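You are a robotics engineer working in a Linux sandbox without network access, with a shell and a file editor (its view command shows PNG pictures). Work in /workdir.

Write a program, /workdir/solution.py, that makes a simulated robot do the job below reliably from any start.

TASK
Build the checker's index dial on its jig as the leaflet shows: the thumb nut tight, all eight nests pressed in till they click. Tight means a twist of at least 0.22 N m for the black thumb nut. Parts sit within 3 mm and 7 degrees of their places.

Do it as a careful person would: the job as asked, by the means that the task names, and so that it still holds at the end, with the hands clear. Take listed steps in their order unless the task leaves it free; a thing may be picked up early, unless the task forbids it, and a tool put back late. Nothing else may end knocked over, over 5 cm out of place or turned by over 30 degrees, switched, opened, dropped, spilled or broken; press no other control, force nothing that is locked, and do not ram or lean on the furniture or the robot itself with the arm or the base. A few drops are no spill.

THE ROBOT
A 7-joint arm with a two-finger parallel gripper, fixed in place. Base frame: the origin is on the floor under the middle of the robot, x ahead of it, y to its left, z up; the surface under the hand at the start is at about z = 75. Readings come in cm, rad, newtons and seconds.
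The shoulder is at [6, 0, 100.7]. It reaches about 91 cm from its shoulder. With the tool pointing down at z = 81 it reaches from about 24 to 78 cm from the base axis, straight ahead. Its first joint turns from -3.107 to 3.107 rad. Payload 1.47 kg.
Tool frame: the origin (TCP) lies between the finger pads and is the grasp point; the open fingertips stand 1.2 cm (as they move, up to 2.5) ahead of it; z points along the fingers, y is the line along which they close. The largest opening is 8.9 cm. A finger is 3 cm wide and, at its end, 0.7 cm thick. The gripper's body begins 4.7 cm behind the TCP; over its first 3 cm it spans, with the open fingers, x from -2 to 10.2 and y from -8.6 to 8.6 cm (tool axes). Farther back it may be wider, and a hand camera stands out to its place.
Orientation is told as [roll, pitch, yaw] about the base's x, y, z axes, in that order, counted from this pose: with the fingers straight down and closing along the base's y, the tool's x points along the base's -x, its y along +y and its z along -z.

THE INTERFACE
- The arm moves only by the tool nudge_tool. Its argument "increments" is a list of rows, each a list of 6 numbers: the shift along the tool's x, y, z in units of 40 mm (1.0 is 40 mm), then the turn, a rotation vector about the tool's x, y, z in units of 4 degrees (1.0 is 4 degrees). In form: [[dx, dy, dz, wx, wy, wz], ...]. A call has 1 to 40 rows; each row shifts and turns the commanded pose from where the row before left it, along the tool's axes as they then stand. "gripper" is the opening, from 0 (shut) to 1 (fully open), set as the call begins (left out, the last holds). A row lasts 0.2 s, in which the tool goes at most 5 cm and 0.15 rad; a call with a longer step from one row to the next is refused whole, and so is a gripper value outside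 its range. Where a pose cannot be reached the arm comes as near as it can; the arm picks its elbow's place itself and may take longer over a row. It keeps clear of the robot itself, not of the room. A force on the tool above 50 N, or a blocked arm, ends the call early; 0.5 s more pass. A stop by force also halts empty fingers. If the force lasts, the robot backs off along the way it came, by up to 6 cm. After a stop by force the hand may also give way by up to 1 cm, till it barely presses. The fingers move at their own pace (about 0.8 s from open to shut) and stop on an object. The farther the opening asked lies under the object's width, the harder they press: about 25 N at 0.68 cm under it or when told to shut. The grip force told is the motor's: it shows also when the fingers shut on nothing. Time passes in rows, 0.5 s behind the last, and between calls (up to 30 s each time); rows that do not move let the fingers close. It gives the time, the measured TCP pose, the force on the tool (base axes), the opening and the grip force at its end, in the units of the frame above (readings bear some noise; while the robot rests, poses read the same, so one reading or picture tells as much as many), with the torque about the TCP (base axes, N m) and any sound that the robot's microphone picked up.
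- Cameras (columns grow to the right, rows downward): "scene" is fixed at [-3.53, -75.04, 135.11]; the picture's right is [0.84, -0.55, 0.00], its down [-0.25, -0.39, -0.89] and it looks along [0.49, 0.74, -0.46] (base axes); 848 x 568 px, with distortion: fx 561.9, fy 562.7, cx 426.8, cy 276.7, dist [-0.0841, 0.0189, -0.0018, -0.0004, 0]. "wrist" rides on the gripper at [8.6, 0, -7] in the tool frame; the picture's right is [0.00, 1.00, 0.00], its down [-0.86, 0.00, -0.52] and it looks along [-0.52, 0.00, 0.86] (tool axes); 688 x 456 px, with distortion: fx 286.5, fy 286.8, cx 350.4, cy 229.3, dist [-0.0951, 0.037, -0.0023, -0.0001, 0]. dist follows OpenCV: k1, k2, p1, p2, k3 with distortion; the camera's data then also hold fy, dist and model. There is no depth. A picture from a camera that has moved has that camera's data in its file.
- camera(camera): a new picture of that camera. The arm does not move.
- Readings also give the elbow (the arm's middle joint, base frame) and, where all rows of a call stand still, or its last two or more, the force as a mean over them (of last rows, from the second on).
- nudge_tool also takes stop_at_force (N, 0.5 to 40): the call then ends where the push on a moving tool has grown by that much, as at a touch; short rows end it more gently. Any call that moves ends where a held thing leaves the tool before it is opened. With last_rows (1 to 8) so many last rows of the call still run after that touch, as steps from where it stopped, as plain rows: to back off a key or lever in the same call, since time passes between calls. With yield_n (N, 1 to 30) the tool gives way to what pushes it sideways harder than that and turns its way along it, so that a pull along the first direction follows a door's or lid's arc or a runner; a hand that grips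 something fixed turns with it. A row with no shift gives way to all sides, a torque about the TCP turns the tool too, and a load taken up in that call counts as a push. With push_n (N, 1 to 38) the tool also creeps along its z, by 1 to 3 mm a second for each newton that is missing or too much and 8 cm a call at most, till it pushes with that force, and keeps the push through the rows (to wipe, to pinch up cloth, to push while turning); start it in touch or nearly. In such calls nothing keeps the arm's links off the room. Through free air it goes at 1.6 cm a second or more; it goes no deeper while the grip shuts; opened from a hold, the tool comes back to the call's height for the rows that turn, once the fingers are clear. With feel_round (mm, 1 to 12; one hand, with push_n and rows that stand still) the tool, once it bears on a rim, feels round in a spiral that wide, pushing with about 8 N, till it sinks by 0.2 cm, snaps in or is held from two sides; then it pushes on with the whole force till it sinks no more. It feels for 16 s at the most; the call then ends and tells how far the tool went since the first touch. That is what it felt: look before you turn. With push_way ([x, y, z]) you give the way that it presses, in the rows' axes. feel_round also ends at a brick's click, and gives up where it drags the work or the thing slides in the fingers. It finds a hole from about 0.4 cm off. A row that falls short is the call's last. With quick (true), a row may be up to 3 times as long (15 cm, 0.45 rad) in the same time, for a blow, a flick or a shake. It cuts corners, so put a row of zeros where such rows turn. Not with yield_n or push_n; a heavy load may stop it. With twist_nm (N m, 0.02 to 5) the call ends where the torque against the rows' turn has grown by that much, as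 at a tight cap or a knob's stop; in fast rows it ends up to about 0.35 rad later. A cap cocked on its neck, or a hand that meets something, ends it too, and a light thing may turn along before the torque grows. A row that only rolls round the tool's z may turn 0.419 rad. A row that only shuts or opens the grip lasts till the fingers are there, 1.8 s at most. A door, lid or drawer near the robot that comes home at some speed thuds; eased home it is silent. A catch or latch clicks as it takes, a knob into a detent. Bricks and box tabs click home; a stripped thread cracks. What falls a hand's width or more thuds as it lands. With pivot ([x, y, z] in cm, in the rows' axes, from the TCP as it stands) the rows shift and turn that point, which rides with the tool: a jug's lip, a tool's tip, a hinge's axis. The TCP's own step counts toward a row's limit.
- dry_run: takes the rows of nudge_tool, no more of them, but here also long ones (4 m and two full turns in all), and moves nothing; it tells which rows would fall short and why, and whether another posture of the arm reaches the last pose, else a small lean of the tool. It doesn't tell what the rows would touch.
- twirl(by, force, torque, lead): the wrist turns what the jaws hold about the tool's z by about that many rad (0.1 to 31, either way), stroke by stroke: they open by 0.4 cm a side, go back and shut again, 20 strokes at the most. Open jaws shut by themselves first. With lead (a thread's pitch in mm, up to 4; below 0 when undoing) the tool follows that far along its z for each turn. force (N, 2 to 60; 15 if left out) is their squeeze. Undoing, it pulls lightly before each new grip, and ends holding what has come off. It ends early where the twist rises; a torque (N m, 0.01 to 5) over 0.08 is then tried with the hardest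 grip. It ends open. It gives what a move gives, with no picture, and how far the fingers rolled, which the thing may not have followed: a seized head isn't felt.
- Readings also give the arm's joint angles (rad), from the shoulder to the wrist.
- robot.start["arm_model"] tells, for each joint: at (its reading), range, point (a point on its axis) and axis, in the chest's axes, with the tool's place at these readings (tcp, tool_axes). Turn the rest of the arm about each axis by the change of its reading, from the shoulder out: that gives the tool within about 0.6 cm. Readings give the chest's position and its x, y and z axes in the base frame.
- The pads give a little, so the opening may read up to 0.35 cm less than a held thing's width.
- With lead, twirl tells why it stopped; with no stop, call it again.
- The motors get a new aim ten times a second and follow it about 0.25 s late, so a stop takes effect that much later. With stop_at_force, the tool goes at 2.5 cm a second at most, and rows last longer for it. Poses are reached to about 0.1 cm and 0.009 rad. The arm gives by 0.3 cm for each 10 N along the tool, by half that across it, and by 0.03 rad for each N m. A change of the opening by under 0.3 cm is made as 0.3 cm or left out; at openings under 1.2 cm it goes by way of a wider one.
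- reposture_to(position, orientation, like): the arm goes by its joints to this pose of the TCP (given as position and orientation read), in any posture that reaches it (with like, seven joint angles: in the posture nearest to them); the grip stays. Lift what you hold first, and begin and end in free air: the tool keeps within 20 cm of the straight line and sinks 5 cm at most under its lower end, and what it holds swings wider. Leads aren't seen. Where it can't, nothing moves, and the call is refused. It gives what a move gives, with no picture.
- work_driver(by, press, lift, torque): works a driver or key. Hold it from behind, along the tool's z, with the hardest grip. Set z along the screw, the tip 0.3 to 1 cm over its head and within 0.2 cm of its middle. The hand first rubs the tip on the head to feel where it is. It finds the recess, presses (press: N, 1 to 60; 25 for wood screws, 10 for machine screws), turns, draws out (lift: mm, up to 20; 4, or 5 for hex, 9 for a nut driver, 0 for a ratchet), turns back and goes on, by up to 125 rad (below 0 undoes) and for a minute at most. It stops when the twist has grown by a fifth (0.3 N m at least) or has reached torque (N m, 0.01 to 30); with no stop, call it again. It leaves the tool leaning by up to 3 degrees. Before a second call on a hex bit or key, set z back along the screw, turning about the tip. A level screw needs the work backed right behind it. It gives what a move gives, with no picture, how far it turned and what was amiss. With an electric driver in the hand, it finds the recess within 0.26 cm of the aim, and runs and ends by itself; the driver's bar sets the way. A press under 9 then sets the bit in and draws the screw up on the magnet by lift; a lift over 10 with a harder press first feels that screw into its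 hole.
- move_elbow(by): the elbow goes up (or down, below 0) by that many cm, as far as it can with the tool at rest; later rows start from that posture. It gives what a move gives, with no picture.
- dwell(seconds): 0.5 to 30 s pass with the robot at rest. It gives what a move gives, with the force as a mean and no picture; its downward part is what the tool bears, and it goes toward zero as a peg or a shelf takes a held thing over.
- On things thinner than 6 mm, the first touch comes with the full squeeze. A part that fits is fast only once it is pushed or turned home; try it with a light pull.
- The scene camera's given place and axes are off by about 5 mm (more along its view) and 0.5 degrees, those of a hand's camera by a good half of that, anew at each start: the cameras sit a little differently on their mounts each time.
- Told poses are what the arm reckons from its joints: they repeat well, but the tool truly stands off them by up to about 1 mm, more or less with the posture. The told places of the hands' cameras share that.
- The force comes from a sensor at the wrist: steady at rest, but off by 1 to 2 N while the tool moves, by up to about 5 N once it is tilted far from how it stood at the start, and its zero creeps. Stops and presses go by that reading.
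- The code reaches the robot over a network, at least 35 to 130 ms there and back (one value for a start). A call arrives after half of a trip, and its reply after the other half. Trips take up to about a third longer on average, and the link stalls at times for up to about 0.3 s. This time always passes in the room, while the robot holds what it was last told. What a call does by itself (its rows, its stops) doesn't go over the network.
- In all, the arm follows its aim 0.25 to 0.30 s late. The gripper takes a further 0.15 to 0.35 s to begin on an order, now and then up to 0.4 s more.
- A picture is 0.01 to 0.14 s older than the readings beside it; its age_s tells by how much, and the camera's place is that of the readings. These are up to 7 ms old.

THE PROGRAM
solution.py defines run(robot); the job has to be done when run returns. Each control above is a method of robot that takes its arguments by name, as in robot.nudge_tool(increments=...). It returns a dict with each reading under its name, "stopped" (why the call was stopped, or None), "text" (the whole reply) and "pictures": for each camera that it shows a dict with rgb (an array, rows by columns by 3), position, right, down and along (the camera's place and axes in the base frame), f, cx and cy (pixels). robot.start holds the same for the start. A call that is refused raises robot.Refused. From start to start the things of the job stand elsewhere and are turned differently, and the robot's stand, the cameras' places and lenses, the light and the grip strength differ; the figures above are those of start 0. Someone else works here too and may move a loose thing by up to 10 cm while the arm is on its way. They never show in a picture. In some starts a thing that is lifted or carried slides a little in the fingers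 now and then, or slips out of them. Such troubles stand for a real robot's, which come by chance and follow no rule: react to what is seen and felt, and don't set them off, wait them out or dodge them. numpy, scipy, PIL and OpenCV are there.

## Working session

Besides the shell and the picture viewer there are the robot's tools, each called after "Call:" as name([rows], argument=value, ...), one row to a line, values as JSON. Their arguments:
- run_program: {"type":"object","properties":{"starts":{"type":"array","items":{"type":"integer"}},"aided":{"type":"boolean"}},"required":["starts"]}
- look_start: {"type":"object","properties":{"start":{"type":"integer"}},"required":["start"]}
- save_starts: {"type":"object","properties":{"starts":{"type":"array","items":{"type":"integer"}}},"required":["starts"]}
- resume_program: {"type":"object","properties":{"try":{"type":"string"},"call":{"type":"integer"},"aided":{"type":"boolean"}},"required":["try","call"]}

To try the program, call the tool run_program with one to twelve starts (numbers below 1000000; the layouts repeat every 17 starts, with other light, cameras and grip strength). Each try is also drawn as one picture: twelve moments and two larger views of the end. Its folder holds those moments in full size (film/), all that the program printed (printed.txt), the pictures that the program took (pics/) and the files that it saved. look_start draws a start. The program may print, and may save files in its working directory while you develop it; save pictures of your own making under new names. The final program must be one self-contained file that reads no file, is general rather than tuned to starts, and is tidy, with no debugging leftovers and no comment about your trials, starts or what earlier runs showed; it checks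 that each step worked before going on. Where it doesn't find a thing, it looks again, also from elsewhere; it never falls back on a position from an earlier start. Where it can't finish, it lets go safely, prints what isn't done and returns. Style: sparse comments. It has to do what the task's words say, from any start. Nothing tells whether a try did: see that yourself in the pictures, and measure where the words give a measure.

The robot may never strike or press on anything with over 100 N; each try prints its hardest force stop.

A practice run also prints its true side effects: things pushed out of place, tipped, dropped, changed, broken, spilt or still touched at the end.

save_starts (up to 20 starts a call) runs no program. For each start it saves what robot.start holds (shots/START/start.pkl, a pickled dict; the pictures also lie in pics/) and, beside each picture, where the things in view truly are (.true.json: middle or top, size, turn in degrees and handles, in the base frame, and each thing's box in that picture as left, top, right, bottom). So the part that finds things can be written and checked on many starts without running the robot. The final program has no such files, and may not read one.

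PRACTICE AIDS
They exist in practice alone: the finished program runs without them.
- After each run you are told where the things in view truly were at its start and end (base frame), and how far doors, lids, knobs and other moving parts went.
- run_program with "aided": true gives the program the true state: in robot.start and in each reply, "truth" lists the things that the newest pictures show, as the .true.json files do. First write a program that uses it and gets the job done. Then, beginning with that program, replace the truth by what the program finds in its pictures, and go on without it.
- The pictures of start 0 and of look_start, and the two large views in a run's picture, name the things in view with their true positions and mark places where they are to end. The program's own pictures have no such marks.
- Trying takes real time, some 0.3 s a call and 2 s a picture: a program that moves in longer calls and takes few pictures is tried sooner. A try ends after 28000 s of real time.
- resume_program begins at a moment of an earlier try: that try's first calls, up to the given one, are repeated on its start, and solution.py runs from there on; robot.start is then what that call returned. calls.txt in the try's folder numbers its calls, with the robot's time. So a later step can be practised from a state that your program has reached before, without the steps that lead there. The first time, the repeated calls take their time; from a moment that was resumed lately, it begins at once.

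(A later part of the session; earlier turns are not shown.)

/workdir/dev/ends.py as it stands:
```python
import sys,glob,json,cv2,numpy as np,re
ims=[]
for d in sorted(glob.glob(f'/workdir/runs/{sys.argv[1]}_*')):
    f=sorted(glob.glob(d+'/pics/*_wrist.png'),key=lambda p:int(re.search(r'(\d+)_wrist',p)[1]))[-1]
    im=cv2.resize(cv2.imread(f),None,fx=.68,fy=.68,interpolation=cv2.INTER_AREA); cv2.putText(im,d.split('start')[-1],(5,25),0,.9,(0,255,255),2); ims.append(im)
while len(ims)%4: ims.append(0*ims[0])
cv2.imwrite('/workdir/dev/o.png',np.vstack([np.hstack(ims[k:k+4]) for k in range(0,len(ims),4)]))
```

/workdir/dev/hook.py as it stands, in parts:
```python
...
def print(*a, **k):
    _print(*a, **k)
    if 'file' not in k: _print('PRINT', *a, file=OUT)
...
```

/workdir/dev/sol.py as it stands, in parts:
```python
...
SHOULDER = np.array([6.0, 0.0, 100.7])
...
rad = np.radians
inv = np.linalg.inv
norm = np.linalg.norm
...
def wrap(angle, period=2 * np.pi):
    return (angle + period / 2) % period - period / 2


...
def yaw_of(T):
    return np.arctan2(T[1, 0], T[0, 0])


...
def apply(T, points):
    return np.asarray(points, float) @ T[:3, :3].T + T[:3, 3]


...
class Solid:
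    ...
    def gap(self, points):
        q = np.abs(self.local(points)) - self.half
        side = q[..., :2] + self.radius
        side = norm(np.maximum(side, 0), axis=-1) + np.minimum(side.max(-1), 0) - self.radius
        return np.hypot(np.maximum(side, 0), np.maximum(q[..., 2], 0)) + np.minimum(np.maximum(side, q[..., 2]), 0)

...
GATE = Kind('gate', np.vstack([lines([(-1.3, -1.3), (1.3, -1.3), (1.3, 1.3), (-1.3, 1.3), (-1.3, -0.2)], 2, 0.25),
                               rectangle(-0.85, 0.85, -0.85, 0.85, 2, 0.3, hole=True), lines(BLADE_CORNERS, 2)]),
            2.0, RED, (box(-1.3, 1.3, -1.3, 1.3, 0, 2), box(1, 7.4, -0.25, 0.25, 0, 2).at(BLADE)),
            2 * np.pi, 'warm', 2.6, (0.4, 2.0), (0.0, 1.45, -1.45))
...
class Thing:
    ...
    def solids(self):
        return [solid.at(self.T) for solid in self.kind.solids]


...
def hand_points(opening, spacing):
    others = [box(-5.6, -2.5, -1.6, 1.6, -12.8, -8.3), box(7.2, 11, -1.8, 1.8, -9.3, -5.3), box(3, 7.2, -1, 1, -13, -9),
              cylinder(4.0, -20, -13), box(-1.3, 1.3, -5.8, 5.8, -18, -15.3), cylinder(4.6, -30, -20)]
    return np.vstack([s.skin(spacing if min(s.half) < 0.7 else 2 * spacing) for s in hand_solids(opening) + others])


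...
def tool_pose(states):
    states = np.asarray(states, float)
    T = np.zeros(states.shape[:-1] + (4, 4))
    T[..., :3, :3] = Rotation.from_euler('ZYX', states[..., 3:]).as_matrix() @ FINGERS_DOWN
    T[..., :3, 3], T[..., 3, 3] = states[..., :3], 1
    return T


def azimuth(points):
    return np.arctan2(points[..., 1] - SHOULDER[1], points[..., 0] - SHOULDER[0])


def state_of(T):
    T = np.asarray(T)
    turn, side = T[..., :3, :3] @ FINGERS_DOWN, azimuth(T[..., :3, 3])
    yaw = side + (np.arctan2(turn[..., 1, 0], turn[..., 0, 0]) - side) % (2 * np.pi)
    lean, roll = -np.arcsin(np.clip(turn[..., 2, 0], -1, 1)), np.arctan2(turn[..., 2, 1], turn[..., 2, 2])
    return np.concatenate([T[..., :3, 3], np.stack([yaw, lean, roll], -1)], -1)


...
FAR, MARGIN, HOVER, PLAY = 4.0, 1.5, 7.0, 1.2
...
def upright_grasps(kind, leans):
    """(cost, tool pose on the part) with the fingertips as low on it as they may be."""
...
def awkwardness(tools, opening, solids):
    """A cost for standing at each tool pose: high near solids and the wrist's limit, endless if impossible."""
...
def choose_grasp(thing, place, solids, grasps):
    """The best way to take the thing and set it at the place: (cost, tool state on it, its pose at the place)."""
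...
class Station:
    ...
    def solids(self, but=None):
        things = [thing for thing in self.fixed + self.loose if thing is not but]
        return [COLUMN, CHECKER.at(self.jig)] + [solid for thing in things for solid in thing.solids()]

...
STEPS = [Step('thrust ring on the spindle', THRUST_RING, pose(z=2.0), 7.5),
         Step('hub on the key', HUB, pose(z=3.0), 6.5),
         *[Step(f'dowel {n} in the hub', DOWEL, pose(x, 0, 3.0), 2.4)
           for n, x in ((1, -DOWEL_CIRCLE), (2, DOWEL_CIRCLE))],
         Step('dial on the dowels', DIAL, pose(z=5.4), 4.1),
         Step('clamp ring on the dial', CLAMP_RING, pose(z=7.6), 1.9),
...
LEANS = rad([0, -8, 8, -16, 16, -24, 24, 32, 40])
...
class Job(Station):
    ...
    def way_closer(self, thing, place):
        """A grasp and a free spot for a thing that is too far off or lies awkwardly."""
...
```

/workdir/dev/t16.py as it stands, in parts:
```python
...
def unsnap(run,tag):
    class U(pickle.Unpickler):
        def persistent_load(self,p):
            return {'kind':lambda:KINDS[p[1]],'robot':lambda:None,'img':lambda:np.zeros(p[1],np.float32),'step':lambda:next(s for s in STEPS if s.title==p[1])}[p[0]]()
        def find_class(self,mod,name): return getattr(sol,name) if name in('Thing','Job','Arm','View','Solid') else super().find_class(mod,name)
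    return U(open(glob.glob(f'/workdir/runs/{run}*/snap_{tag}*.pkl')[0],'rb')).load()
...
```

```bash
cd /workdir/dev && cat > t51.py <<'E'
from t16 import *
import os
old=sol.awkward_to_take
def new(thing, tools, width, solids):
    cost, states = awkwardness(tools, width + PLAY, solids + thing.solids())
    if np.isfinite(cost).any():
        blade = thing.solids()[1:] if thing.kind is GATE else []
        cost = np.maximum(cost, awkwardness(tools, width, solids + blade)[0])
    return cost, states
def show(t,c,st):
    if st is None: return 'none'
    g=inv(t.T)@tool_pose(st); sg=state_of(g)
    hp=apply(g,hand_points(2.6,.3)); bl=GATE.solids[1].gap(hp).min()
    return f'c{c:.1f} xy{g[:2,3].round(1)} yaw{np.degrees(wrap(sg[3])):.0f} lean{np.degrees(sg[4]):.0f} roll{np.degrees(sg[5]):.0f} blade{bl:.2f} st{st.round(2)}'
for run in ['017_start28','017_start29','017_start32']:
    j=unsnap(run,'15_'); j.random=np.random.default_rng(0); j.strays=[]
    for th in j.fixed+j.loose: th.stray=False
    t=next((t for t in j.loose if t.kind is GATE),None)
    place=j.jig@STEPS[-1].place
    so=j.solids(but=t)
    print(run,t.T[:2,3],np.degrees(yaw_of(t.T)),np.degrees(azimuth(t.T[:3,3])),norm(t.T[:2,3]-SHOULDER[:2]))
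    for f,offs,leans in ((old,(0,1.45,-1.45),LEANS[:7]),(new,(0,1.45,-1.45),LEANS),(new,(0,.5,-.5,1,-1,1.45,-1.45),LEANS),(new,(0,.5,-.5,1,-1,1.45,-1.45),rad(np.arange(-24,41,4)))):
        sol.awkward_to_take=f; GATE.offsets=offs
        c,st,tg=choose_grasp(Thing(GATE,t.T),place,so,upright_grasps(GATE,leans))
        print('  ',show(t,c,st),flush=True)
    GATE.offsets=(0,1.45,-1.45); t0=time.time()
    try:
        st,spot=j.way_closer(t,place); print('   closer',show(t,0,st),spot[:3,3],time.time()-t0)
    except Trouble as e: print('   closer',e)
E
timeout 550 python t51.py
```

```text
017_start28 [67.547 39.453] -172.1496873553598 32.6611303988238 73.10649032004932
   c16.1 xy[-0.7  0. ] yaw0 lean16 roll0 blade-0.24 st[68.24 39.55 78.24  3.28  0.28  0.  ]
   none
   none
   none
   closer c0.0 xy[-0.1 -0. ] yaw-1 lean9 roll0 blade0.08 st[67.67 39.49 78.25  3.27  0.16  0.  ] [57.1   13.259 75.   ] 2.7162458896636963
017_start29 [77.732 20.984] -63.36153829488265 16.305539178174943 74.73858352456642
   c12.3 xy[-0.   0.7] yaw-90 lean16 roll0 blade-0.10 st[78.36 21.3  78.24  3.61  0.28  0.  ]
   none
   none
   none
   closer c0.0 xy[-0.3  0.2] yaw-92 lean26 roll0 blade-0.01 st[77.72 21.34 78.89  3.56  0.45  0.  ] [59.201 12.538 75.   ] 2.180480718612671
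017_start32 [74.756 23.171] -156.95316805478805 18.624293033023232 72.55549201842359
   c5.3 xy[ 0.4 -0. ] yaw0 lean8 roll0 blade0.30 st[74.43 23.03 78.11  3.54  0.14  0.  ]
   c5.9 xy[ 1.8 -0. ] yaw0 lean8 roll0 blade0.99 st[73.11 22.47 78.11  3.54  0.14  0.  ]
   c5.4 xy[ 0.8 -0. ] yaw0 lean8 roll0 blade0.51 st[73.98 22.84 78.11  3.54  0.14  0.  ]
   c4.7 xy[1.2 0. ] yaw0 lean4 roll0 blade0.72 st[73.68 22.71 78.02  3.54  0.07  0.  ]
   closer c0.0 xy[ 0.4 -0. ] yaw0 lean8 roll0 blade0.30 st[74.43 23.03 78.11  3.54  0.14  0.  ] [58.615 11.947 75.   ] 2.167894124984741
```

Call:
run_program(starts=[210,211,212,213,214,232,233,13142,14153,15164,16175,17186])

```text
start 210: the program ran to its end; ended at 1347 s after 755 calls; force stops 0; side effects: none; picture: runs/045_start210/film.png
truly, at the start (base frame, cm): bronze thrust ring middle [51.8, 14.0, 75.5], turned 165.0 degrees; dial hub middle [52.3, 25.9, 76.2], turned -165.0 degrees; index dial middle [35.5, 26.4, 76.1], turned -89.0 degrees; steel clamp ring middle [54.9, 44.4, 75.5], turned 152.0 degrees; steel dowel middle [53.6, -6.1, 77.4], turned -88.0 degrees; steel dowel middle [53.8, -10.5, 77.4], turned -88.0 degrees; yellow reject gate middle [61.1, -39.8, 76.0], turned 113.0 degrees; red nest middle [32.0, -20.6, 76.3], turned -79.0 degrees; red nest middle [33.0, -25.7, 76.3], turned -79.0 degrees; red nest middle [34.1, -30.8, 76.3], turned -79.0 degrees; red nest middle [35.1, -35.9, 76.3], turned -79.0 degrees; red nest middle [37.3, -19.6, 76.3], turned -79.0 degrees; red nest middle [38.3, -24.7, 76.3], turned -79.0 degrees; red nest middle [39.3, -29.8, 76.3], turned -79.0 degrees; red nest middle [40.4, -34.9, 76.3], turned -79.0 degrees; black thumb nut middle [39.7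, 43.7, 76.1], turned -18.0 degrees
truly, at the end (base frame, cm): index dial middle [44.8, 4.0, 81.5], turned -91.0 degrees; steel clamp ring middle [44.8, 4.1, 83.1], turned 151.0 degrees; yellow reject gate middle [43.8, -4.2, 83.7], turned -90.0 degrees; red nest middle [50.7, 1.5, 81.4], turned 7.0 degrees; red nest middle [47.4, 9.9, 81.4], turned -50.0 degrees; red nest middle [39.0, 6.6, 81.4], turned -139.0 degrees; red nest middle [42.3, -1.8, 81.4], turned -96.0 degrees; red nest middle [47.2, -1.9, 81.4], turned -76.0 degrees; red nest middle [50.8, 6.4, 81.4], turned -97.0 degrees; red nest middle [42.5, 10.0, 81.4], turned -127.0 degrees; red nest middle [38.9, 1.7, 81.4], turned -126.0 degrees; black thumb nut middle [44.8, 4.0, 84.7], turned -58.0 degrees; dowel holder middle [53.7, -8.2, 75.9], turned -88.0 degrees; nest tray middle [36.2, -27.7, 75.7], turned -79.0 degrees
hub on the key: the part slipped out of the fingers
The index dial is built.

start 211: the program ran to its end; ended at 1292 s after 748 calls; force stops 0; side effects: none; picture: runs/045_start211/film.png
truly, at the start (base frame, cm): bronze thrust ring middle [56.7, 21.7, 75.5], turned 81.0 degrees; dial hub middle [55.9, 40.3, 76.2], turned -12.0 degrees; index dial middle [41.5, 28.7, 76.1], turned -96.0 degrees; steel clamp ring middle [42.8, 47.9, 75.5], turned 148.0 degrees; steel dowel middle [56.5, -16.6, 77.4], turned -86.0 degrees; steel dowel middle [56.9, -21.0, 77.4], turned -86.0 degrees; yellow reject gate middle [55.8, -30.2, 76.0], turned 169.0 degrees; red nest middle [37.9, -13.8, 76.3], turned -94.0 degrees; red nest middle [37.6, -19.0, 76.3], turned -94.0 degrees; red nest middle [37.2, -24.2, 76.3], turned -94.0 degrees; red nest middle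 [36.9, -29.3, 76.3], turned -94.0 degrees; red nest middle [43.3, -14.1, 76.3], turned -94.0 degrees; red nest middle [43.0, -19.3, 76.3], turned -94.0 degrees; red nest middle [42.6, -24.5, 76.3], turned -94.0 degrees; red nest middle [42.3, -29.7, 76.3], turned -94.0 degrees; black thumb nut middle [58.2, 51.5, 76.1], turned 12.0 degrees
truly, at the end (base frame, cm): index dial middle [49.8, 9.1, 81.5], turned -90.0 degrees; steel clamp ring middle [49.8, 9.1, 83.1], turned 148.0 degrees; yellow reject gate middle [48.7, 0.8, 83.7], turned -90.0 degrees; red nest middle [55.7, 6.6, 81.4], turned -47.0 degrees; red nest middle [52.3, 15.0, 81.4], turned -57.0 degrees; red nest middle [43.9, 11.5, 81.4], turned -79.0 degrees; red nest middle [47.4, 3.2, 81.4], turned -95.0 degrees; red nest middle [52.3, 3.1, 81.4], turned -86.0 degrees; red nest middle [55.8, 11.5, 81.4], turned -95.0 degrees; red nest middle [47.4, 15.0, 81.4], turned -122.0 degrees; red nest middle [43.9, 6.6, 81.4], turned -129.0 degrees; black thumb nut middle [49.8, 9.0, 84.7], turned -27.0 degrees; nest tray middle [40.1, -21.7, 75.7], turned -94.0 degrees; dowel holder middle [56.7, -18.8, 75.9], turned -86.0 degrees
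hub on the key: the part slipped out of the fingers
thumb nut tight: the fingers did not close on the part
The index dial is built.

start 212: the program ran to its end; ended at 1192 s after 657 calls; force stops 0; side effects: none; picture: runs/045_start212/film.png
truly, at the start (base frame, cm): bronze thrust ring middle [23.5, 57.3, 75.5], turned -9.0 degrees; dial hub middle [-4.6, 56.6, 76.2], turned 98.0 degrees; index dial middle [9.4, 48.4, 76.1], turned 122.0 degrees; steel clamp ring middle [11.6, 68.2, 75.5], turned 17.0 degrees; steel dowel middle [52.1, 26.9, 77.4], turned -68.0 degrees; steel dowel middle [53.7, 22.9, 77.4], turned -68.0 degrees; yellow reject gate middle [50.0, 44.3, 76.0], turned -90.0 degrees; red nest middle [36.0, 16.0, 76.3], turned -42.0 degrees; red nest middle [39.9, 12.5, 76.3], turned -42.0 degrees; red nest middle [43.8, 9.0, 76.3], turned -42.0 degrees; red nest middle [47.6, 5.5, 76.3], turned -42.0 degrees; red nest middle [39.6, 20.0, 76.3], turned -42.0 degrees; red nest middle [43.5, 16.5, 76.3], turned -42.0 degrees; red nest middle [47.4, 13.0, 76.3], turned -42.0 degrees; red nest middle [51.2, 9.6, 76.3], turned -42.0 degrees; black thumb nut middle [3.5, 65.2, 76.1], turned 41.0 degrees
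truly, at the end (base frame, cm): bronze thrust ring middle [28.9, 41.6, 77.5], turned -10.0 degrees; index dial middle [28.9, 41.6, 81.5], turned 135.0 degrees; steel clamp ring middle [28.9, 41.6, 83.1], turned 17.0 degrees; yellow reject gate middle [33.9, 35.0, 83.7], turned -45.0 degrees; red nest middle [34.8, 44.0, 81.4], turned 1.0 degrees; red nest middle [26.4, 47.5, 81.4], turned 5.0 degrees; red nest middle [23.0, 39.1, 81.4], turned -26.0 degrees; red nest middle [31.3, 35.7, 81.4], turned -40.0 degrees; red nest middle [34.8, 39.1, 81.4], turned -26.0 degrees; red nest middle [31.3, 47.5, 81.4], turned -44.0 degrees; red nest middle [23.0, 44.0, 81.4], turned -76.0 degrees; red nest middle [26.4, 35.7, 81.4], turned -44.0 degrees; black thumb nut middle [28.9, 41.6, 84.7], turned 5.0 degrees; nest tray middle [43.6, 12.8, 75.7], turned -42.0 degrees; dowel holder middle [52.9, 24.9, 75.9], turned -68.0 degrees
thrust ring on the spindle: the part is not where it was
nest 7 clicked in: the fingers did not close on the part
The index dial is built.

start 213: the program ran to its end; ended at 1077 s after 570 calls; force stops 0; side effects: none; picture: runs/045_start213/film.png
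truly, at the start (base frame, cm): bronze thrust ring middle [52.9, -3.5, 75.5], turned -93.0 degrees; dial hub middle [29.3, 34.9, 76.2], turned -23.0 degrees; index dial middle [37.8, 17.0, 76.1], turned -79.0 degrees; steel clamp ring middle [45.2, 33.5, 75.5], turned 3.0 degrees; steel dowel middle [52.4, -21.0, 77.4], turned -85.0 degrees; steel dowel middle [52.7, -25.4, 77.4], turned -85.0 degrees; yellow reject gate middle [51.7, -40.3, 76.0], turned 29.0 degrees; red nest middle [33.4, -24.8, 76.3], turned -86.0 degrees; red nest middle [33.8, -30.0, 76.3], turned -86.0 degrees; red nest middle [34.2, -35.2, 76.3], turned -86.0 degrees; red nest middle [34.6, -40.4, 76.3], turned -86.0 degrees; red nest middle [38.8, -24.4, 76.3], turned -86.0 degrees; red nest middle [39.2, -29.6, 76.3], turned -86.0 degrees; red nest middle [39.6, -34.8, 76.3], turned -86.0 degrees; red nest middle [40.0, -40.0, 76.3], turned -86.0 degrees; black thumb nut middle [52.8, 15.0, 76.1], turned 75.0 degrees
truly, at the end (base frame, cm): index dial middle [44.8, -0.9, 81.5], turned -91.0 degrees; steel clamp ring middle [44.8, -1.0, 83.1], turned 1.0 degrees; yellow reject gate middle [43.7, -9.2, 83.8], turned -90.0 degrees; red nest middle [50.7, -3.6, 81.4], turned -40.0 degrees; red nest middle [47.4, 4.9, 81.4], turned -38.0 degrees; red nest middle [39.0, 1.7, 81.4], turned -72.0 degrees; red nest middle [42.2, -6.8, 81.4], turned -87.0 degrees; red nest middle [47.1, -6.9, 81.4], turned -68.0 degrees; red nest middle [50.8, 1.3, 81.4], turned -86.0 degrees; red nest middle [42.5, 5.0, 81.4], turned -116.0 degrees; red nest middle [38.9, -3.2, 81.4], turned 3.0 degrees; black thumb nut middle [44.8, -1.0, 84.7], turned -44.0 degrees; dowel holder middle [52.5, -23.2,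 75.9], turned -85.0 degrees; nest tray middle [36.7, -32.4, 75.7], turned -86.0 degrees; leaflet middle [67.3, 3.3, 88.3], turned -89.0 degrees
The index dial is built.

start 214: the program ran to its end; ended at 1042 s after 554 calls; force stops 0; side effects: none; picture: runs/045_start214/film.png
truly, at the start (base frame, cm): bronze thrust ring middle [35.8, -18.8, 75.5], turned -144.0 degrees; dial hub middle [52.6, 17.5, 76.2], turned -90.0 degrees; index dial middle [35.4, 8.9, 76.1], turned 31.0 degrees; steel clamp ring middle [47.9, 28.2, 75.5], turned -11.0 degrees; steel dowel middle [52.9, -32.5, 77.4], turned -84.0 degrees; steel dowel middle [53.4, -36.9, 77.4], turned -84.0 degrees; yellow reject gate middle [57.3, -24.1, 76.0], turned 26.0 degrees; red nest middle [37.5, -35.4, 76.3], turned -91.0 degrees; red nest middle [37.4, -40.6, 76.3], turned -91.0 degrees; red nest middle [37.3, -45.8, 76.3], turned -91.0 degrees; red nest middle [37.1, -51.0, 76.3], turned -91.0 degrees; red nest middle [42.9, -35.5, 76.3], turned -91.0 degrees; red nest middle [42.8, -40.7, 76.3], turned -91.0 degrees; red nest middle [42.7, -45.9, 76.3], turned -91.0 degrees; red nest middle [42.5, -51.1, 76.3], turned -91.0 degrees; black thumb nut middle [32.6, 27.2, 76.1], turned 160.0 degrees
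truly, at the end (base frame, cm): index dial middle [44.9, -11.0, 81.5], turned 90.0 degrees; steel clamp ring middle [44.9, -11.0, 83.1], turned -11.0 degrees; yellow reject gate middle [43.7, -19.2, 83.7], turned -90.0 degrees; red nest middle [50.8, -13.4, 81.4], turned -47.0 degrees; red nest middle [47.3, -5.1, 81.4], turned -47.0 degrees; red nest middle [38.9, -8.6, 81.4], turned -137.0 degrees; red nest middle [42.4, -16.9, 81.4], turned -92.0 degrees; red nest middle [47.3, -16.9, 81.4], turned -76.0 degrees; red nest middle [50.8, -8.5, 81.4], turned -92.0 degrees; red nest middle [42.4, -5.1, 81.4], turned -122.0 degrees; red nest middle [39.0, -13.5, 81.4], turned -91.0 degrees; black thumb nut middle [44.8, -11.0, 84.7], turned 111.0 degrees; dowel holder middle [53.1, -34.8, 75.9], turned -84.0 degrees; nest tray middle [40.0, -43.2, 75.7], turned -91.0 degrees
The index dial is built.

start 232: the program ran to its end; ended at 1817 s after 999 calls; force stops 0; side effects: none; picture: runs/045_start232/film.png
truly, at the start (base frame, cm): bronze thrust ring middle [43.2, 47.6, 75.5], turned -147.0 degrees; dial hub middle [38.2, 56.1, 76.2], turned 145.0 degrees; index dial middle [23.3, 48.3, 76.1], turned 55.0 degrees; steel clamp ring middle [23.2, 69.4, 75.5], turned -62.0 degrees; steel dowel middle [68.6, 26.0, 77.4], turned -34.0 degrees; steel dowel middle [72.3, 23.6, 77.4], turned -34.0 degrees; yellow reject gate middle [70.1, 41.0, 76.0], turned -172.0 degrees; red nest middle [54.8, 18.0, 76.3], turned -61.0 degrees; red nest middle [57.3, 13.5, 76.3], turned -61.0 degrees; red nest middle [59.9, 9.0, 76.3], turned -61.0 degrees; red nest middle [62.5, 4.4, 76.3], turned -61.0 degrees; red nest middle [59.5, 20.7, 76.3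], turned -61.0 degrees; red nest middle [62.0, 16.1, 76.3], turned -61.0 degrees; red nest middle [64.6, 11.6, 76.3], turned -61.0 degrees; red nest middle [67.2, 7.1, 76.3], turned -61.0 degrees; black thumb nut middle [8.8, 57.7, 76.1], turned -82.0 degrees
truly, at the end (base frame, cm): index dial middle [46.5, 38.0, 81.5], turned 133.0 degrees; steel clamp ring middle [46.5, 38.1, 83.1], turned -62.0 degrees; yellow reject gate middle [51.6, 31.5, 83.7], turned -45.0 degrees; red nest middle [52.4, 35.4, 81.4], turned -35.0 degrees; red nest middle [49.2, 43.9, 81.4], turned -56.0 degrees; red nest middle [40.7, 40.7, 81.4], turned -78.0 degrees; red nest middle [43.9, 32.2, 81.4], turned -125.0 degrees; red nest middle [52.5, 40.3, 81.4], turned -2.0 degrees; red nest middle [44.3, 44.0, 81.4], turned -2.0 degrees; red nest middle [40.5, 35.8, 81.4], turned -89.0 degrees; red nest middle [48.8, 32.1, 81.4], turned -48.0 degrees; black thumb nut middle [46.5, 38.0, 84.7], turned -109.0 degrees; nest tray middle [61.0, 12.6, 75.7], turned -61.0 degrees
hub on the key: the fingers met something
dial on the dowels: the part could not be lifted
nest 7 clicked in: the part is not at its place
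nest 7 clicked in: the part is not at its place
The index dial is built.

start 233: the program ran to its end; ended at 1088 s after 544 calls; force stops 0; side effects: none; picture: runs/045_start233/film.png
truly, at the start (base frame, cm): bronze thrust ring middle [20.9, 37.0, 75.5], turned -31.0 degrees; dial hub middle [27.3, 57.3, 76.2], turned -75.0 degrees; index dial middle [11.7, 51.9, 76.1], turned -41.0 degrees; steel clamp ring middle [-1.2, 60.3, 75.5], turned 100.0 degrees; steel dowel middle [55.3, 33.3, 77.4], turned -43.0 degrees; steel dowel middle [58.5, 30.3, 77.4], turned -43.0 degrees; yellow reject gate middle [75.7, 23.0, 76.0], turned -63.0 degrees; red nest middle [45.9, 20.4, 76.3], turned -44.0 degrees; red nest middle [49.6, 16.7, 76.3], turned -44.0 degrees; red nest middle [53.3, 13.1, 76.3], turned -44.0 degrees; red nest middle [57.0, 9.5, 76.3], turned -44.0 degrees; red nest middle [49.6, 24.2, 76.3], turned -44.0 degrees; red nest middle [53.3, 20.6, 76.3], turned -44.0 degrees; red nest middle [57.1, 17.0, 76.3], turned -44.0 degrees; red nest middle [60.8, 13.3, 76.3], turned -44.0 degrees; black thumb nut middle [8.8, 67.4, 76.1], turned 45.0 degrees
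truly, at the end (base frame, cm): bronze thrust ring middle [35.9, 41.6, 77.5], turned -31.0 degrees; index dial middle [35.9, 41.6, 81.5], turned -47.0 degrees; steel clamp ring middle [35.9, 41.6, 83.1], turned 98.0 degrees; yellow reject gate middle [41.0, 35.0, 83.7], turned -46.0 degrees; red nest middle [41.9, 43.8, 81.4], turned 0.0 degrees; red nest middle [29.9, 39.4, 81.4], turned -30.0 degrees; red nest middle [38.1, 35.6, 81.4], turned -41.0 degrees; red nest middle [38.6, 47.4, 81.4], turned -39.0 degrees; red nest middle [30.1, 44.3, 81.4], turned -69.0 degrees; red nest middle [33.2, 35.8, 81.4], turned -77.0 degrees; black thumb nut middle [35.9, 41.6, 84.7], turned 18.0 degrees; nest tray middle [53.3, 16.9, 75.7], turned -44.0 degrees; dowel holder middle [56.9, 31.8, 75.9], turned -43.0 degrees
The index dial is built.

start 13142: the program ran to its end; ended at 1040 s after 583 calls; force stops 0; side effects: none; picture: runs/045_start13142/film.png
truly, at the start (base frame, cm): bronze thrust ring middle [22.1, 32.5, 75.5], turned 95.0 degrees; dial hub middle [24.0, 53.8, 76.2], turned -48.0 degrees; index dial middle [13.9, 44.8, 76.1], turned -43.0 degrees; steel clamp ring middle [8.7, 63.0, 75.5], turned -149.0 degrees; steel dowel middle [53.2, 28.5, 77.4], turned -44.0 degrees; steel dowel middle [56.3, 25.4, 77.4], turned -44.0 degrees; yellow reject gate middle [49.2, 36.7, 76.0], turned 7.0 degrees; red nest middle [44.7, 11.8, 76.3], turned -42.0 degrees; red nest middle [48.6, 8.3, 76.3], turned -42.0 degrees; red nest middle [52.5, 4.9, 76.3], turned -42.0 degrees; red nest middle [56.4, 1.4, 76.3], turned -42.0 degrees; red nest middle [48.3, 15.8, 76.3], turned -42.0 degrees; red nest middle [52.2, 12.4, 76.3], turned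 -42.0 degrees; red nest middle [56.1, 8.9, 76.3], turned -42.0 degrees; red nest middle [60.0, 5.4, 76.3], turned -42.0 degrees; black thumb nut middle [1.6, 52.6, 76.1], turned -157.0 degrees
truly, at the end (base frame, cm): index dial middle [32.4, 38.1, 81.5], turned -46.0 degrees; steel clamp ring middle [32.4, 38.1, 83.1], turned -150.0 degrees; yellow reject gate middle [37.5, 31.5, 83.7], turned -45.0 degrees; red nest middle [38.4, 40.5, 81.4], turned 6.0 degrees; red nest middle [30.0, 44.0, 81.4], turned 4.0 degrees; red nest middle [26.5, 35.7, 81.4], turned -26.0 degrees; red nest middle [34.8, 32.2, 81.4], turned -41.0 degrees; red nest middle [38.3, 35.6, 81.4], turned -26.0 degrees; red nest middle [34.9, 44.0, 81.4], turned -42.0 degrees; red nest middle [26.5, 40.6, 81.4], turned -71.0 degrees; red nest middle [29.9, 32.2, 81.4], turned -71.0 degrees; black thumb nut middle [32.4, 38.0, 84.7], turned 170.0 degrees; dowel holder middle [54.7, 26.9, 75.9], turned -44.0 degrees; nest tray middle [52.4, 8.6, 75.7], turned -42.0 degrees
The index dial is built.

start 14153: the program ran to its end; ended at 1086 s after 554 calls; force stops 1, the hardest at 50 N; side effects: none; picture: runs/045_start14153/film.png
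truly, at the start (base frame, cm): bronze thrust ring middle [52.9, -3.5, 75.5], turned -93.0 degrees; dial hub middle [29.3, 34.9, 76.2], turned -23.0 degrees; index dial middle [37.8, 17.1, 76.1], turned -79.0 degrees; steel clamp ring middle [45.2, 33.5, 75.5], turned 3.0 degrees; steel dowel middle [52.4, -21.0, 77.4], turned -85.0 degrees; steel dowel middle [52.8, -25.4, 77.4], turned -85.0 degrees; yellow reject gate middle [51.8, -40.3, 76.0], turned 29.0 degrees; red nest middle [33.4, -24.8, 76.3], turned -86.0 degrees; red nest middle [33.8, -30.0, 76.3], turned -86.0 degrees; red nest middle [34.2, -35.2, 76.3], turned -86.0 degrees; red nest middle [34.6, -40.3, 76.3], turned -86.0 degrees; red nest middle [38.8, -24.4, 76.3], turned -86.0 degrees; red nest middle [39.2, -29.6, 76.3], turned -86.0 degrees; red nest middle [39.6, -34.8, 76.3], turned -86.0 degrees; red nest middle [40.0, -39.9, 76.3], turned -86.0 degrees; black thumb nut middle [52.8, 15.0, 76.1], turned 76.0 degrees
truly, at the end (base frame, cm): bronze thrust ring middle [44.9, -1.0, 77.5], turned -62.0 degrees; index dial middle [44.8, -1.0, 81.5], turned -91.0 degrees; steel clamp ring middle [44.8, -1.0, 83.1], turned 2.0 degrees; yellow reject gate middle [43.7, -9.2, 83.7], turned -90.0 degrees; red nest middle [50.7, -3.5, 81.4], turned -37.0 degrees; red nest middle [47.3, 4.9, 81.4], turned -41.0 degrees; red nest middle [38.9, 1.6, 81.4], turned -132.0 degrees; red nest middle [42.2, -6.8, 81.4], turned -84.0 degrees; red nest middle [47.1, -6.9, 81.4], turned -72.0 degrees; red nest middle [50.7, 1.4, 81.4], turned -27.0 degrees; red nest middle [42.4, 5.0, 81.4], turned -116.0 degrees; red nest middle [38.8, -3.3, 81.4], turned 4.0 degrees; black thumb nut middle [44.8,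 -1.0, 84.7], turned -38.0 degrees; dowel holder middle [52.6, -23.2, 75.9], turned -85.0 degrees; nest tray middle [36.7, -32.4, 75.7], turned -86.0 degrees; leaflet middle [67.3, 3.4, 88.3], turned -89.0 degrees
The index dial is built.

start 15164: the program ran to its end; ended at 1180 s after 609 calls; force stops 0; side effects: none; picture: runs/045_start15164/film.png
truly, at the start (base frame, cm): bronze thrust ring middle [27.2, -2.9, 75.5], turned -61.0 degrees; dial hub middle [27.3, 12.1, 76.2], turned 32.0 degrees; index dial middle [31.8, 33.0, 76.1], turned -91.0 degrees; steel clamp ring middle [44.6, 21.8, 75.5], turned 93.0 degrees; steel dowel middle [44.5, -17.0, 77.4], turned -58.0 degrees; steel dowel middle [46.8, -20.8, 77.4], turned -58.0 degrees; yellow reject gate middle [58.6, -34.0, 76.0], turned 24.0 degrees; red nest middle [26.9, -15.9, 76.3], turned -91.0 degrees; red nest middle [26.8, -21.1, 76.3], turned -91.0 degrees; red nest middle [26.7, -26.3, 76.3], turned -91.0 degrees; red nest middle [26.6, -31.5, 76.3], turned -91.0 degrees; red nest middle [32.3, -16.0, 76.3], turned -91.0 degrees; red nest middle [32.2, -21.2, 76.3], turned -91.0 degrees; red nest middle [32.1, -26.4, 76.3], turned -91.0 degrees; red nest middle [32.0, -31.6, 76.3], turned -91.0 degrees; black thumb nut middle [50.4, 48.5, 76.1], turned 122.0 degrees
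truly, at the end (base frame, cm): bronze thrust ring middle [39.8, 9.1, 77.5], turned -62.0 degrees; index dial middle [39.8, 9.0, 81.5], turned -90.0 degrees; steel clamp ring middle [39.9, 9.0, 83.1], turned 104.0 degrees; yellow reject gate middle [38.8, 0.8, 83.7], turned -90.0 degrees; red nest middle [45.8, 6.6, 81.4], turned -46.0 degrees; red nest middle [42.2, 14.9, 81.4], turned -43.0 degrees; red nest middle [33.9, 11.4, 81.4], turned -138.0 degrees; red nest middle [37.4, 3.0, 81.4], turned -91.0 degrees; red nest middle [42.3, 3.1, 81.4], turned -73.0 degrees; red nest middle [45.7, 11.5, 81.4], turned -31.0 degrees; red nest middle [37.3, 14.9, 81.4], turned -121.0 degrees; red nest middle [33.9, 6.5, 81.4], turned -1.0 degrees; black thumb nut middle [39.8, 9.0, 84.7], turned 96.0 degrees; dowel holder middle [45.6, -18.9, 75.9], turned -58.0 degrees; optical thread checker plug middle [60.2, -19.0, 84.0], turned 90.0 degrees; leaflet middle [60.1, 21.4, 88.3], turned -91.0 degrees
clamp ring on the dial: the part could not be lifted
The index dial is built.

start 16175: the program ran to its end; ended at 1121 s after 600 calls; force stops 0; side effects: none; picture: runs/045_start16175/film.png
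truly, at the start (base frame, cm): bronze thrust ring middle [23.5, 57.3, 75.5], turned -9.0 degrees; dial hub middle [-4.6, 56.6, 76.2], turned 98.0 degrees; index dial middle [9.4, 48.4, 76.1], turned 122.0 degrees; steel clamp ring middle [11.6, 68.2, 75.5], turned 17.0 degrees; steel dowel middle [52.1, 26.9, 77.4], turned -68.0 degrees; steel dowel middle [53.7, 22.9, 77.4], turned -68.0 degrees; yellow reject gate middle [50.1, 44.3, 76.0], turned -90.0 degrees; red nest middle [36.0, 16.0, 76.3], turned -42.0 degrees; red nest middle [39.9, 12.5, 76.3], turned -42.0 degrees; red nest middle [43.8, 9.0, 76.3], turned -42.0 degrees; red nest middle [47.6, 5.5, 76.3], turned -42.0 degrees; red nest middle [39.6, 20.0, 76.3], turned -42.0 degrees; red nest middle [43.5, 16.5, 76.3], turned -42.0 degrees; red nest middle [47.4, 13.0, 76.3], turned -42.0 degrees; red nest middle [51.2, 9.6, 76.3], turned -42.0 degrees; black thumb nut middle [3.5, 65.2, 76.1], turned 41.0 degrees
truly, at the end (base frame, cm): index dial middle [28.8, 41.6, 81.5], turned 135.0 degrees; steel clamp ring middle [28.9, 41.6, 83.1], turned 18.0 degrees; yellow reject gate middle [33.9, 35.0, 83.7], turned -45.0 degrees; red nest middle [34.7, 44.1, 81.4], turned 5.0 degrees; red nest middle [26.3, 47.5, 81.4], turned 10.0 degrees; red nest middle [22.9, 39.1, 81.4], turned -22.0 degrees; red nest middle [31.3, 35.7, 81.4], turned -41.0 degrees; red nest middle [34.7, 39.2, 81.4], turned -24.0 degrees; red nest middle [31.2, 47.5, 81.4], turned -40.0 degrees; red nest middle [22.9, 44.0, 81.4], turned 50.0 degrees; red nest middle [26.4, 35.7, 81.4], turned -68.0 degrees; black thumb nut middle [28.9, 41.6, 84.7], turned 6.0 degrees; nest tray middle [43.6, 12.8, 75.7], turned -42.0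 degrees; dowel holder middle [52.9, 24.9, 75.9], turned -68.0 degrees
The index dial is built.

start 17186: the program ran to its end; ended at 987 s after 519 calls; force stops 0; side effects: none; picture: runs/045_start17186/film.png
truly, at the start (base frame, cm): bronze thrust ring middle [32.7, -6.9, 75.5], turned -47.0 degrees; dial hub middle [43.4, -1.6, 76.2], turned -156.0 degrees; index dial middle [37.3, 12.0, 76.1], turned -90.0 degrees; steel clamp ring middle [50.7, 8.7, 75.5], turned -26.0 degrees; steel dowel middle [59.6, -22.7, 77.4], turned -88.0 degrees; steel dowel middle [59.7, -27.1, 77.4], turned -88.0 degrees; yellow reject gate middle [52.7, -51.5, 76.0], turned -12.0 degrees; red nest middle [35.7, -31.4, 76.3], turned -99.0 degrees; red nest middle [34.9, -36.6, 76.3], turned -99.0 degrees; red nest middle [34.1, -41.7, 76.3], turned -99.0 degrees; red nest middle [33.3, -46.8, 76.3], turned -99.0 degrees; red nest middle [41.1, -32.3, 76.3], turned -99.0 degrees; red nest middle [40.3, -37.4, 76.3], turned -99.0 degrees; red nest middle [39.4, -42.5, 76.3], turned -99.0 degrees; red nest middle [38.6, -47.7, 76.3], turned -99.0 degrees; black thumb nut middle [31.9, 29.1, 76.1], turned -84.0 degrees
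truly, at the end (base frame, cm): index dial middle [44.9, -11.0, 81.5], turned -90.0 degrees; steel clamp ring middle [44.8, -10.9, 83.1], turned -26.0 degrees; yellow reject gate middle [43.7, -19.2, 83.7], turned -90.0 degrees; red nest middle [50.8, -13.4, 81.4], turned -38.0 degrees; red nest middle [47.3, -5.1, 81.4], turned -38.0 degrees; red nest middle [38.9, -8.6, 81.4], turned -128.0 degrees; red nest middle [42.4, -16.9, 81.4], turned -84.0 degrees; red nest middle [47.3, -16.9, 81.4], turned -68.0 degrees; red nest middle [50.8, -8.5, 81.4], turned -82.0 degrees; red nest middle [42.4, -5.1, 81.4], turned -113.0 degrees; red nest middle [39.0, -13.5, 81.4], turned -113.0 degrees; black thumb nut middle [44.8, -11.0, 84.7], turned -139.0 degrees; nest tray middle [37.2, -39.6, 75.7], turned -99.0 degrees; dowel holder middle [59.6, -24.9, 75.9], turned -88.0 degrees
The index dial is built.
```

```bash
cd /workdir && grep -v -E '^[0-9]+ [0-9.]+ s (nudge_tool|camera|reposture_to)$' runs/045_start14153/calls.txt | head -20; echo; grep -v -E '^[0-9]+ [0-9.]+ s (nudge_tool|camera|reposture_to)$' runs/045_start232/calls.txt | head; ls runs/045_start14153/pics | head -200 | grep png | tr '\n' ' '; cat dev/mon.py; python dev/ends.py 045
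```

```text
247 489.1 s twirl
249 544.7 s twirl
251 574.6 s twirl
253 588.9 s twirl

358 642.1 s twirl
360 696.0 s twirl
362 725.5 s twirl
364 738.9 s twirl
000_scene.png 000_wrist.png 008_wrist.png 013_wrist.png 018_wrist.png 022_wrist.png 030_wrist.png 036_wrist.png 039_wrist.png 044_wrist.png 049_wrist.png 056_wrist.png 071_wrist.png 077_wrist.png 090_wrist.png 095_wrist.png 100_wrist.png 110_wrist.png 123_wrist.png 127_wrist.png 135_wrist.png 145_wrist.png 154_wrist.png 163_wrist.png 172_wrist.png 191_wrist.png 201_wrist.png 221_wrist.png 225_wrist.png 231_wrist.png 238_wrist.png 244_wrist.png 248_wrist.png 255_wrist.png 261_wrist.png 266_wrist.png 271_wrist.png 276_wrist.png 297_wrist.png 306_wrist.png 311_wrist.png 321_wrist.png 337_wrist.png 342_wrist.png 346_wrist.png 354_wrist.png 370_wrist.png 376_wrist.png 380_wrist.png 388_wrist.png 404_wrist.png 414_wrist.png 418_wrist.png 432_wrist.png 448_wrist.png 455_wrist.png 459_wrist.png 466_wrist.png 482_wrist.png 489_wrist.png 493_wrist.png 501_wrist.png 516_wrist.png 522_wrist.png 526_wrist.png 532_wrist.png 548_wrist.png 554_wrist.png 558_wrist.png 564_wrist.png 572_wrist.png 578_wrist.png 582_wrist.png 598_wrist.png 604_wrist.png import sys,cv2,glob,re,numpy as np
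d,a,b=sys.argv[1],int(sys.argv[2]),int(sys.argv[3]); cols=int(sys.argv[4]) if len(sys.argv)>4 else 4
fs=sorted(glob.glob(f'/workdir/runs/{d}/pics/*_wrist.png'),key=lambda p:int(re.search(r'(\d+)_wrist',p)[1]))
fs=[f for f in fs if a<=int(re.search(r'(\d+)_wrist',f)[1])<=b]
k=1800/cols/688; ims=[]
for f in fs:
    im=cv2.resize(cv2.imread(f),None,fx=k,fy=k,interpolation=cv2.INTER_AREA); cv2.putText(im,f.split('/')[-1][:3],(5,25),0,.9,(0,255,255),2); ims.append(im)
while len(ims)%cols: ims.append(0*ims[0])
cv2.imwrite('/workdir/dev/o.png',np.vstack([np.hstack(ims[k:k+cols]) for k in range(0,len(ims),cols)]))
```

View /workdir/dev/o.png

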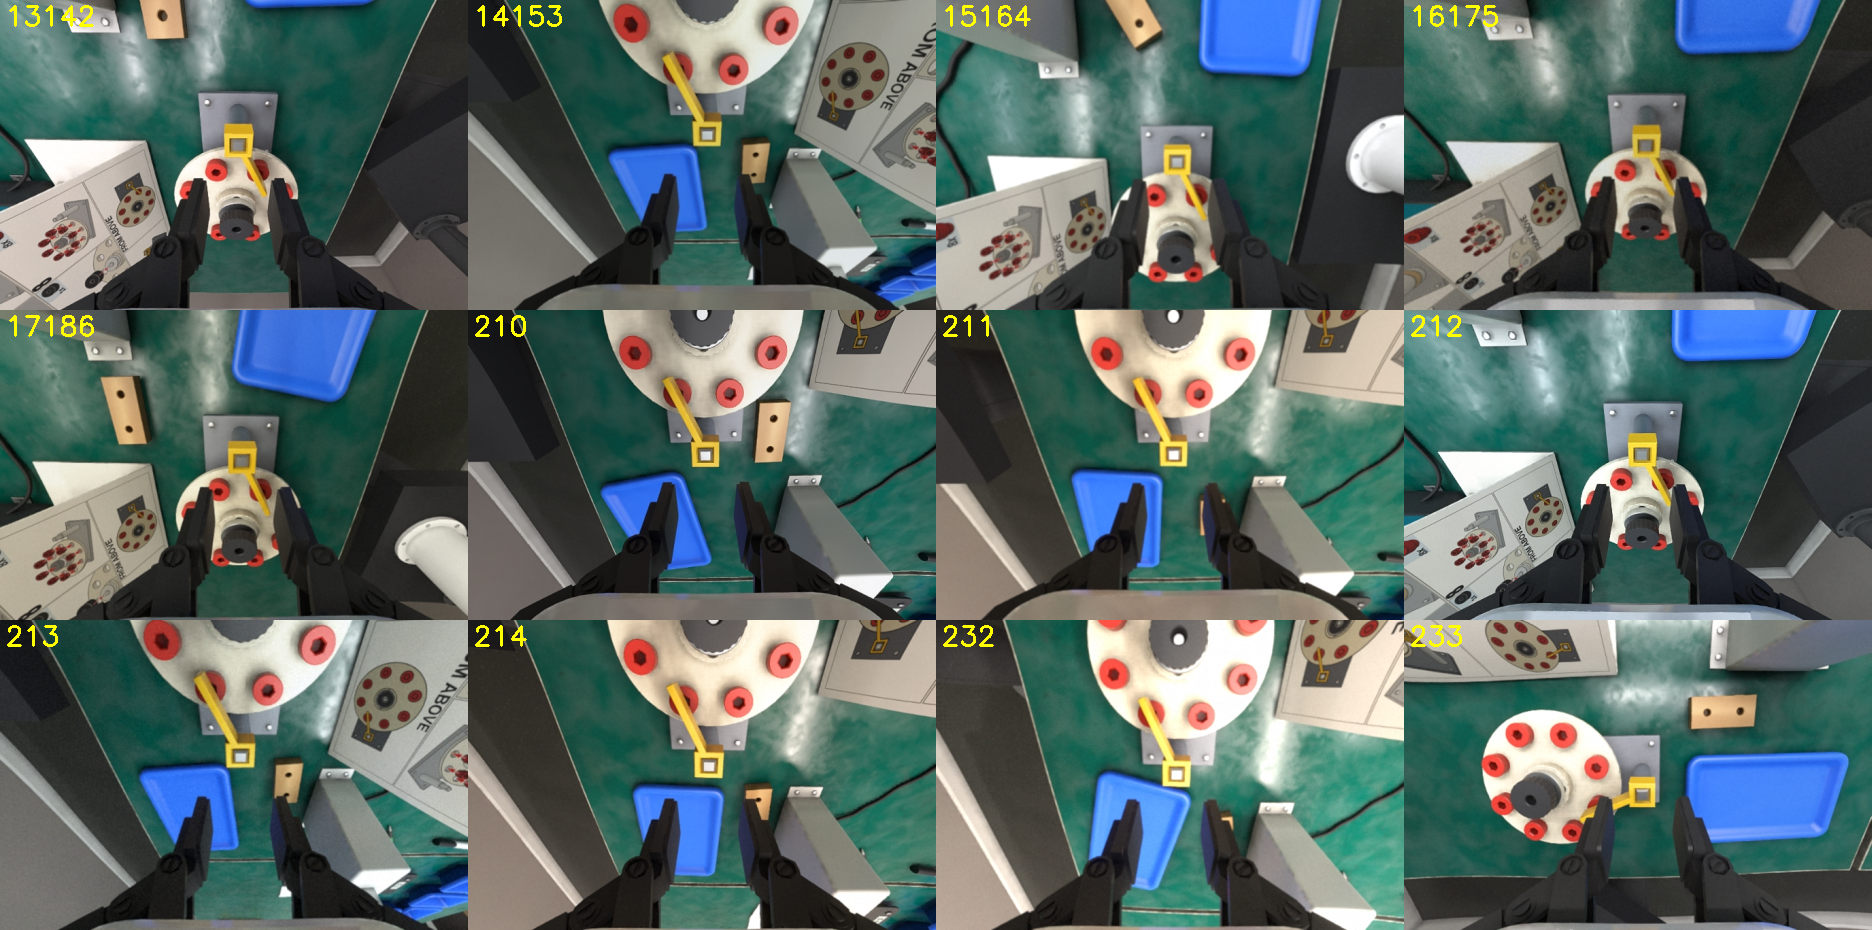

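```bash
cd /workdir && awk '{printf "%s:%s:%.1f ", $1, substr($4,1,1), $2-p; p=$2}' runs/045_start14153/calls.txt | fold -w 220 | head -16; python dev/mon.py 045_start14153 56 255 6
```

```text
1:r:1.8 2:r:1.3 3:n:1.1 4:n:1.2 5:n:1.4 6:r:1.1 7:c:0.1 8:n:1.2 9:n:1.2 10:r:1.3 11:c:0.1 12:n:1.4 13:n:1.4 14:r:1.2 15:c:0.0 16:n:1.3 17:n:1.3 18:r:1.3 19:c:0.0 20:n:2.4 21:n:1.3 22:n:1.4 23:r:1.2 24:n:1.2 25:c:0.1 26:n
:1.5 27:n:1.4 28:n:1.4 29:r:1.2 30:c:0.0 31:n:1.8 32:n:1.6 33:c:0.0 34:n:1.7 35:n:1.4 36:n:1.4 37:c:0.1 38:n:1.7 39:r:1.0 40:n:1.7 41:c:0.1 42:n:1.9 43:n:1.3 44:n:2.1 45:n:2.0 46:r:1.1 47:c:0.1 48:n:1.7 49:n:1.6 50:r:1.2
 51:n:1.6 52:r:1.1 53:r:1.1 54:r:1.1 55:r:1.2 56:r:1.1 57:n:1.7 58:r:1.4 59:c:0.1 60:n:1.6 61:n:1.7 62:n:1.6 63:n:1.3 64:c:0.1 65:n:31.2 66:n:1.6 67:n:1.6 68:r:1.2 69:n:1.6 70:n:1.6 71:n:1.7 72:n:1.6 73:n:1.2 74:c:0.0 75
:n:0.9 76:n:3.7 77:n:1.8 78:c:0.1 79:n:1.8 80:n:1.2 81:n:1.1 82:n:1.4 83:c:0.0 84:n:1.1 85:n:8.6 86:n:7.9 87:n:1.2 88:n:1.4 89:n:1.1 90:c:0.0 91:n:0.9 92:n:1.7 93:r:1.0 94:n:1.6 95:n:1.6 96:n:1.7 97:n:1.6 98:n:1.6 99:r:1
.0 100:n:1.7 101:c:0.0 102:n:0.9 103:n:3.8 104:n:2.0 105:c:0.1 106:n:1.8 107:n:1.2 108:n:1.5 109:n:1.4 110:r:1.1 111:n:1.7 112:c:0.0 113:n:1.1 114:n:8.6 115:n:3.4 116:n:19.5 117:n:2.0 118:n:1.8 119:n:0.9 120:c:0.0 121:n:
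1.6 122:n:8.6 123:n:3.2 124:n:2.9 125:n:1.3 126:n:1.4 127:n:1.0 128:c:0.1 129:n:1.3 130:n:1.7 131:n:1.0 132:r:1.2 133:n:1.4 134:n:1.4 135:n:1.4 136:c:0.1 137:n:0.8 138:n:3.9 139:n:1.4 140:n:1.8 141:n:1.2 142:n:1.5 143:n:
1.4 144:c:0.0 145:n:1.5 146:n:4.6 147:n:1.2 148:n:1.4 149:n:1.1 150:n:1.2 151:n:0.8 152:n:1.1 153:n:8.0 154:n:2.0 155:n:1.2 156:n:1.8 157:n:1.2 158:n:1.6 159:n:1.7 160:r:1.0 161:c:0.1 162:n:0.9 163:n:3.8 164:n:1.4 165:n:
1.8 166:n:1.3 167:n:1.4 168:n:1.4 169:n:1.4 170:c:0.1 171:n:1.4 172:n:4.7 173:n:1.2 174:n:1.4 175:n:1.0 176:n:1.5 177:n:1.0 178:n:1.1 179:n:7.9 180:n:2.0 181:n:1.4 182:n:1.7 183:n:1.6 184:n:1.6 185:n:1.7 186:n:1.6 187:n:
1.6 188:c:0.0 189:n:1.0 190:n:3.8 191:n:1.4 192:c:0.1 193:n:1.9 194:n:1.2 195:n:1.7 196:n:1.4 197:c:0.0 198:n:1.2 199:n:8.6 200:n:3.0 201:n:1.3 202:n:1.4 203:n:1.0 204:c:0.1 205:n:1.3 206:n:2.3 207:n:1.4 208:r:1.8 209:c:
0.1 210:n:0.8 211:n:3.9 212:n:2.0 213:c:0.1 214:n:1.8 215:n:1.2 216:n:1.9 217:n:1.8 218:r:1.2 219:c:0.0 220:n:1.3 221:n:6.2 222:n:1.3 223:n:1.4 224:n:1.0 225:c:0.2 226:n:1.2 227:n:1.5 228:n:1.5 229:n:1.5 230:c:0.0 231:n:
0.9 232:n:3.8 233:n:2.0 234:c:0.1 235:n:1.8 236:n:1.2 237:n:1.4 238:n:1.2 239:c:0.1 240:n:1.2 241:n:3.3 242:n:5.7 243:n:1.0 244:n:2.1 245:n:1.2 246:n:1.6 247:t:52.9 248:n:1.2 249:t:54.4 250:n:1.2 251:t:28.7 252:n:0.9 253
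:t:13.4 254:n:1.4 255:n:1.0 256:c:0.0 257:n:1.7 258:n:1.5 259:n:1.4 260:r:1.1 261:r:1.1 262:r:1.1 263:r:1.1 264:r:1.1 265:c:0.1 266:n:0.8 267:n:3.7 268:n:2.0 269:c:0.0 270:n:1.9 271:n:1.2 272:r:1.1 273:r:1.1 274:r:1.1 27
5:r:1.1 276:r:1.1 277:n:1.6 278:n:1.2 279:c:0.1 280:n:1.4 281:n:3.1 282:n:9.7 283:n:1.3 284:n:1.4 285:n:1.0 286:n:1.4 287:n:0.9 288:n:1.2 289:n:4.4 290:n:3.7 291:n:2.0 292:n:1.0 293:n:1.8 294:c:0.1 295:n:1.8 296:n:1.3 29
7:n:1.5 298:r:1.2 299:c:0.1 300:n:0.8 301:n:3.9 302:n:2.0 303:c:0.0 304:n:2.0 305:n:1.2 306:n:1.6 307:n:1.2 308:r:1.1 309:n:1.3 310:c:0.0 311:n:1.5 312:n:3.1 313:n:17.4 314:n:2.0 315:n:1.5 316:n:1.0 317:n:1.4 318:n:0.8 3
19:n:1.3 320:n:4.2 321:n:3.7 322:n:2.0 323:n:1.0 324:n:1.8 325:c:0.1 326:n:1.7 327:n:1.2 328:n:2.1 329:n:1.2 330:r:1.1 331:c:0.0 332:n:0.9 333:n:3.6 334:n:1.8 335:c:0.1 336:n:2.6 337:n:1.3 338:n:1.4 339:n:1.2 340:n:1.2 3
41:r:1.1 342:n:1.2 343:c:0.1 344:n:1.5 345:n:2.8 346:n:9.7 347:n:1.2 348:n:1.4 349:n:1.0 350:n:1.5 351:n:1.4 352:n:1.2 353:n:4.4 354:n:3.6 355:n:2.1 356:n:1.0 357:n:1.8 358:c:0.1 359:n:1.8 360:n:1.4 361:n:1.4 362:n:1.6 3
```

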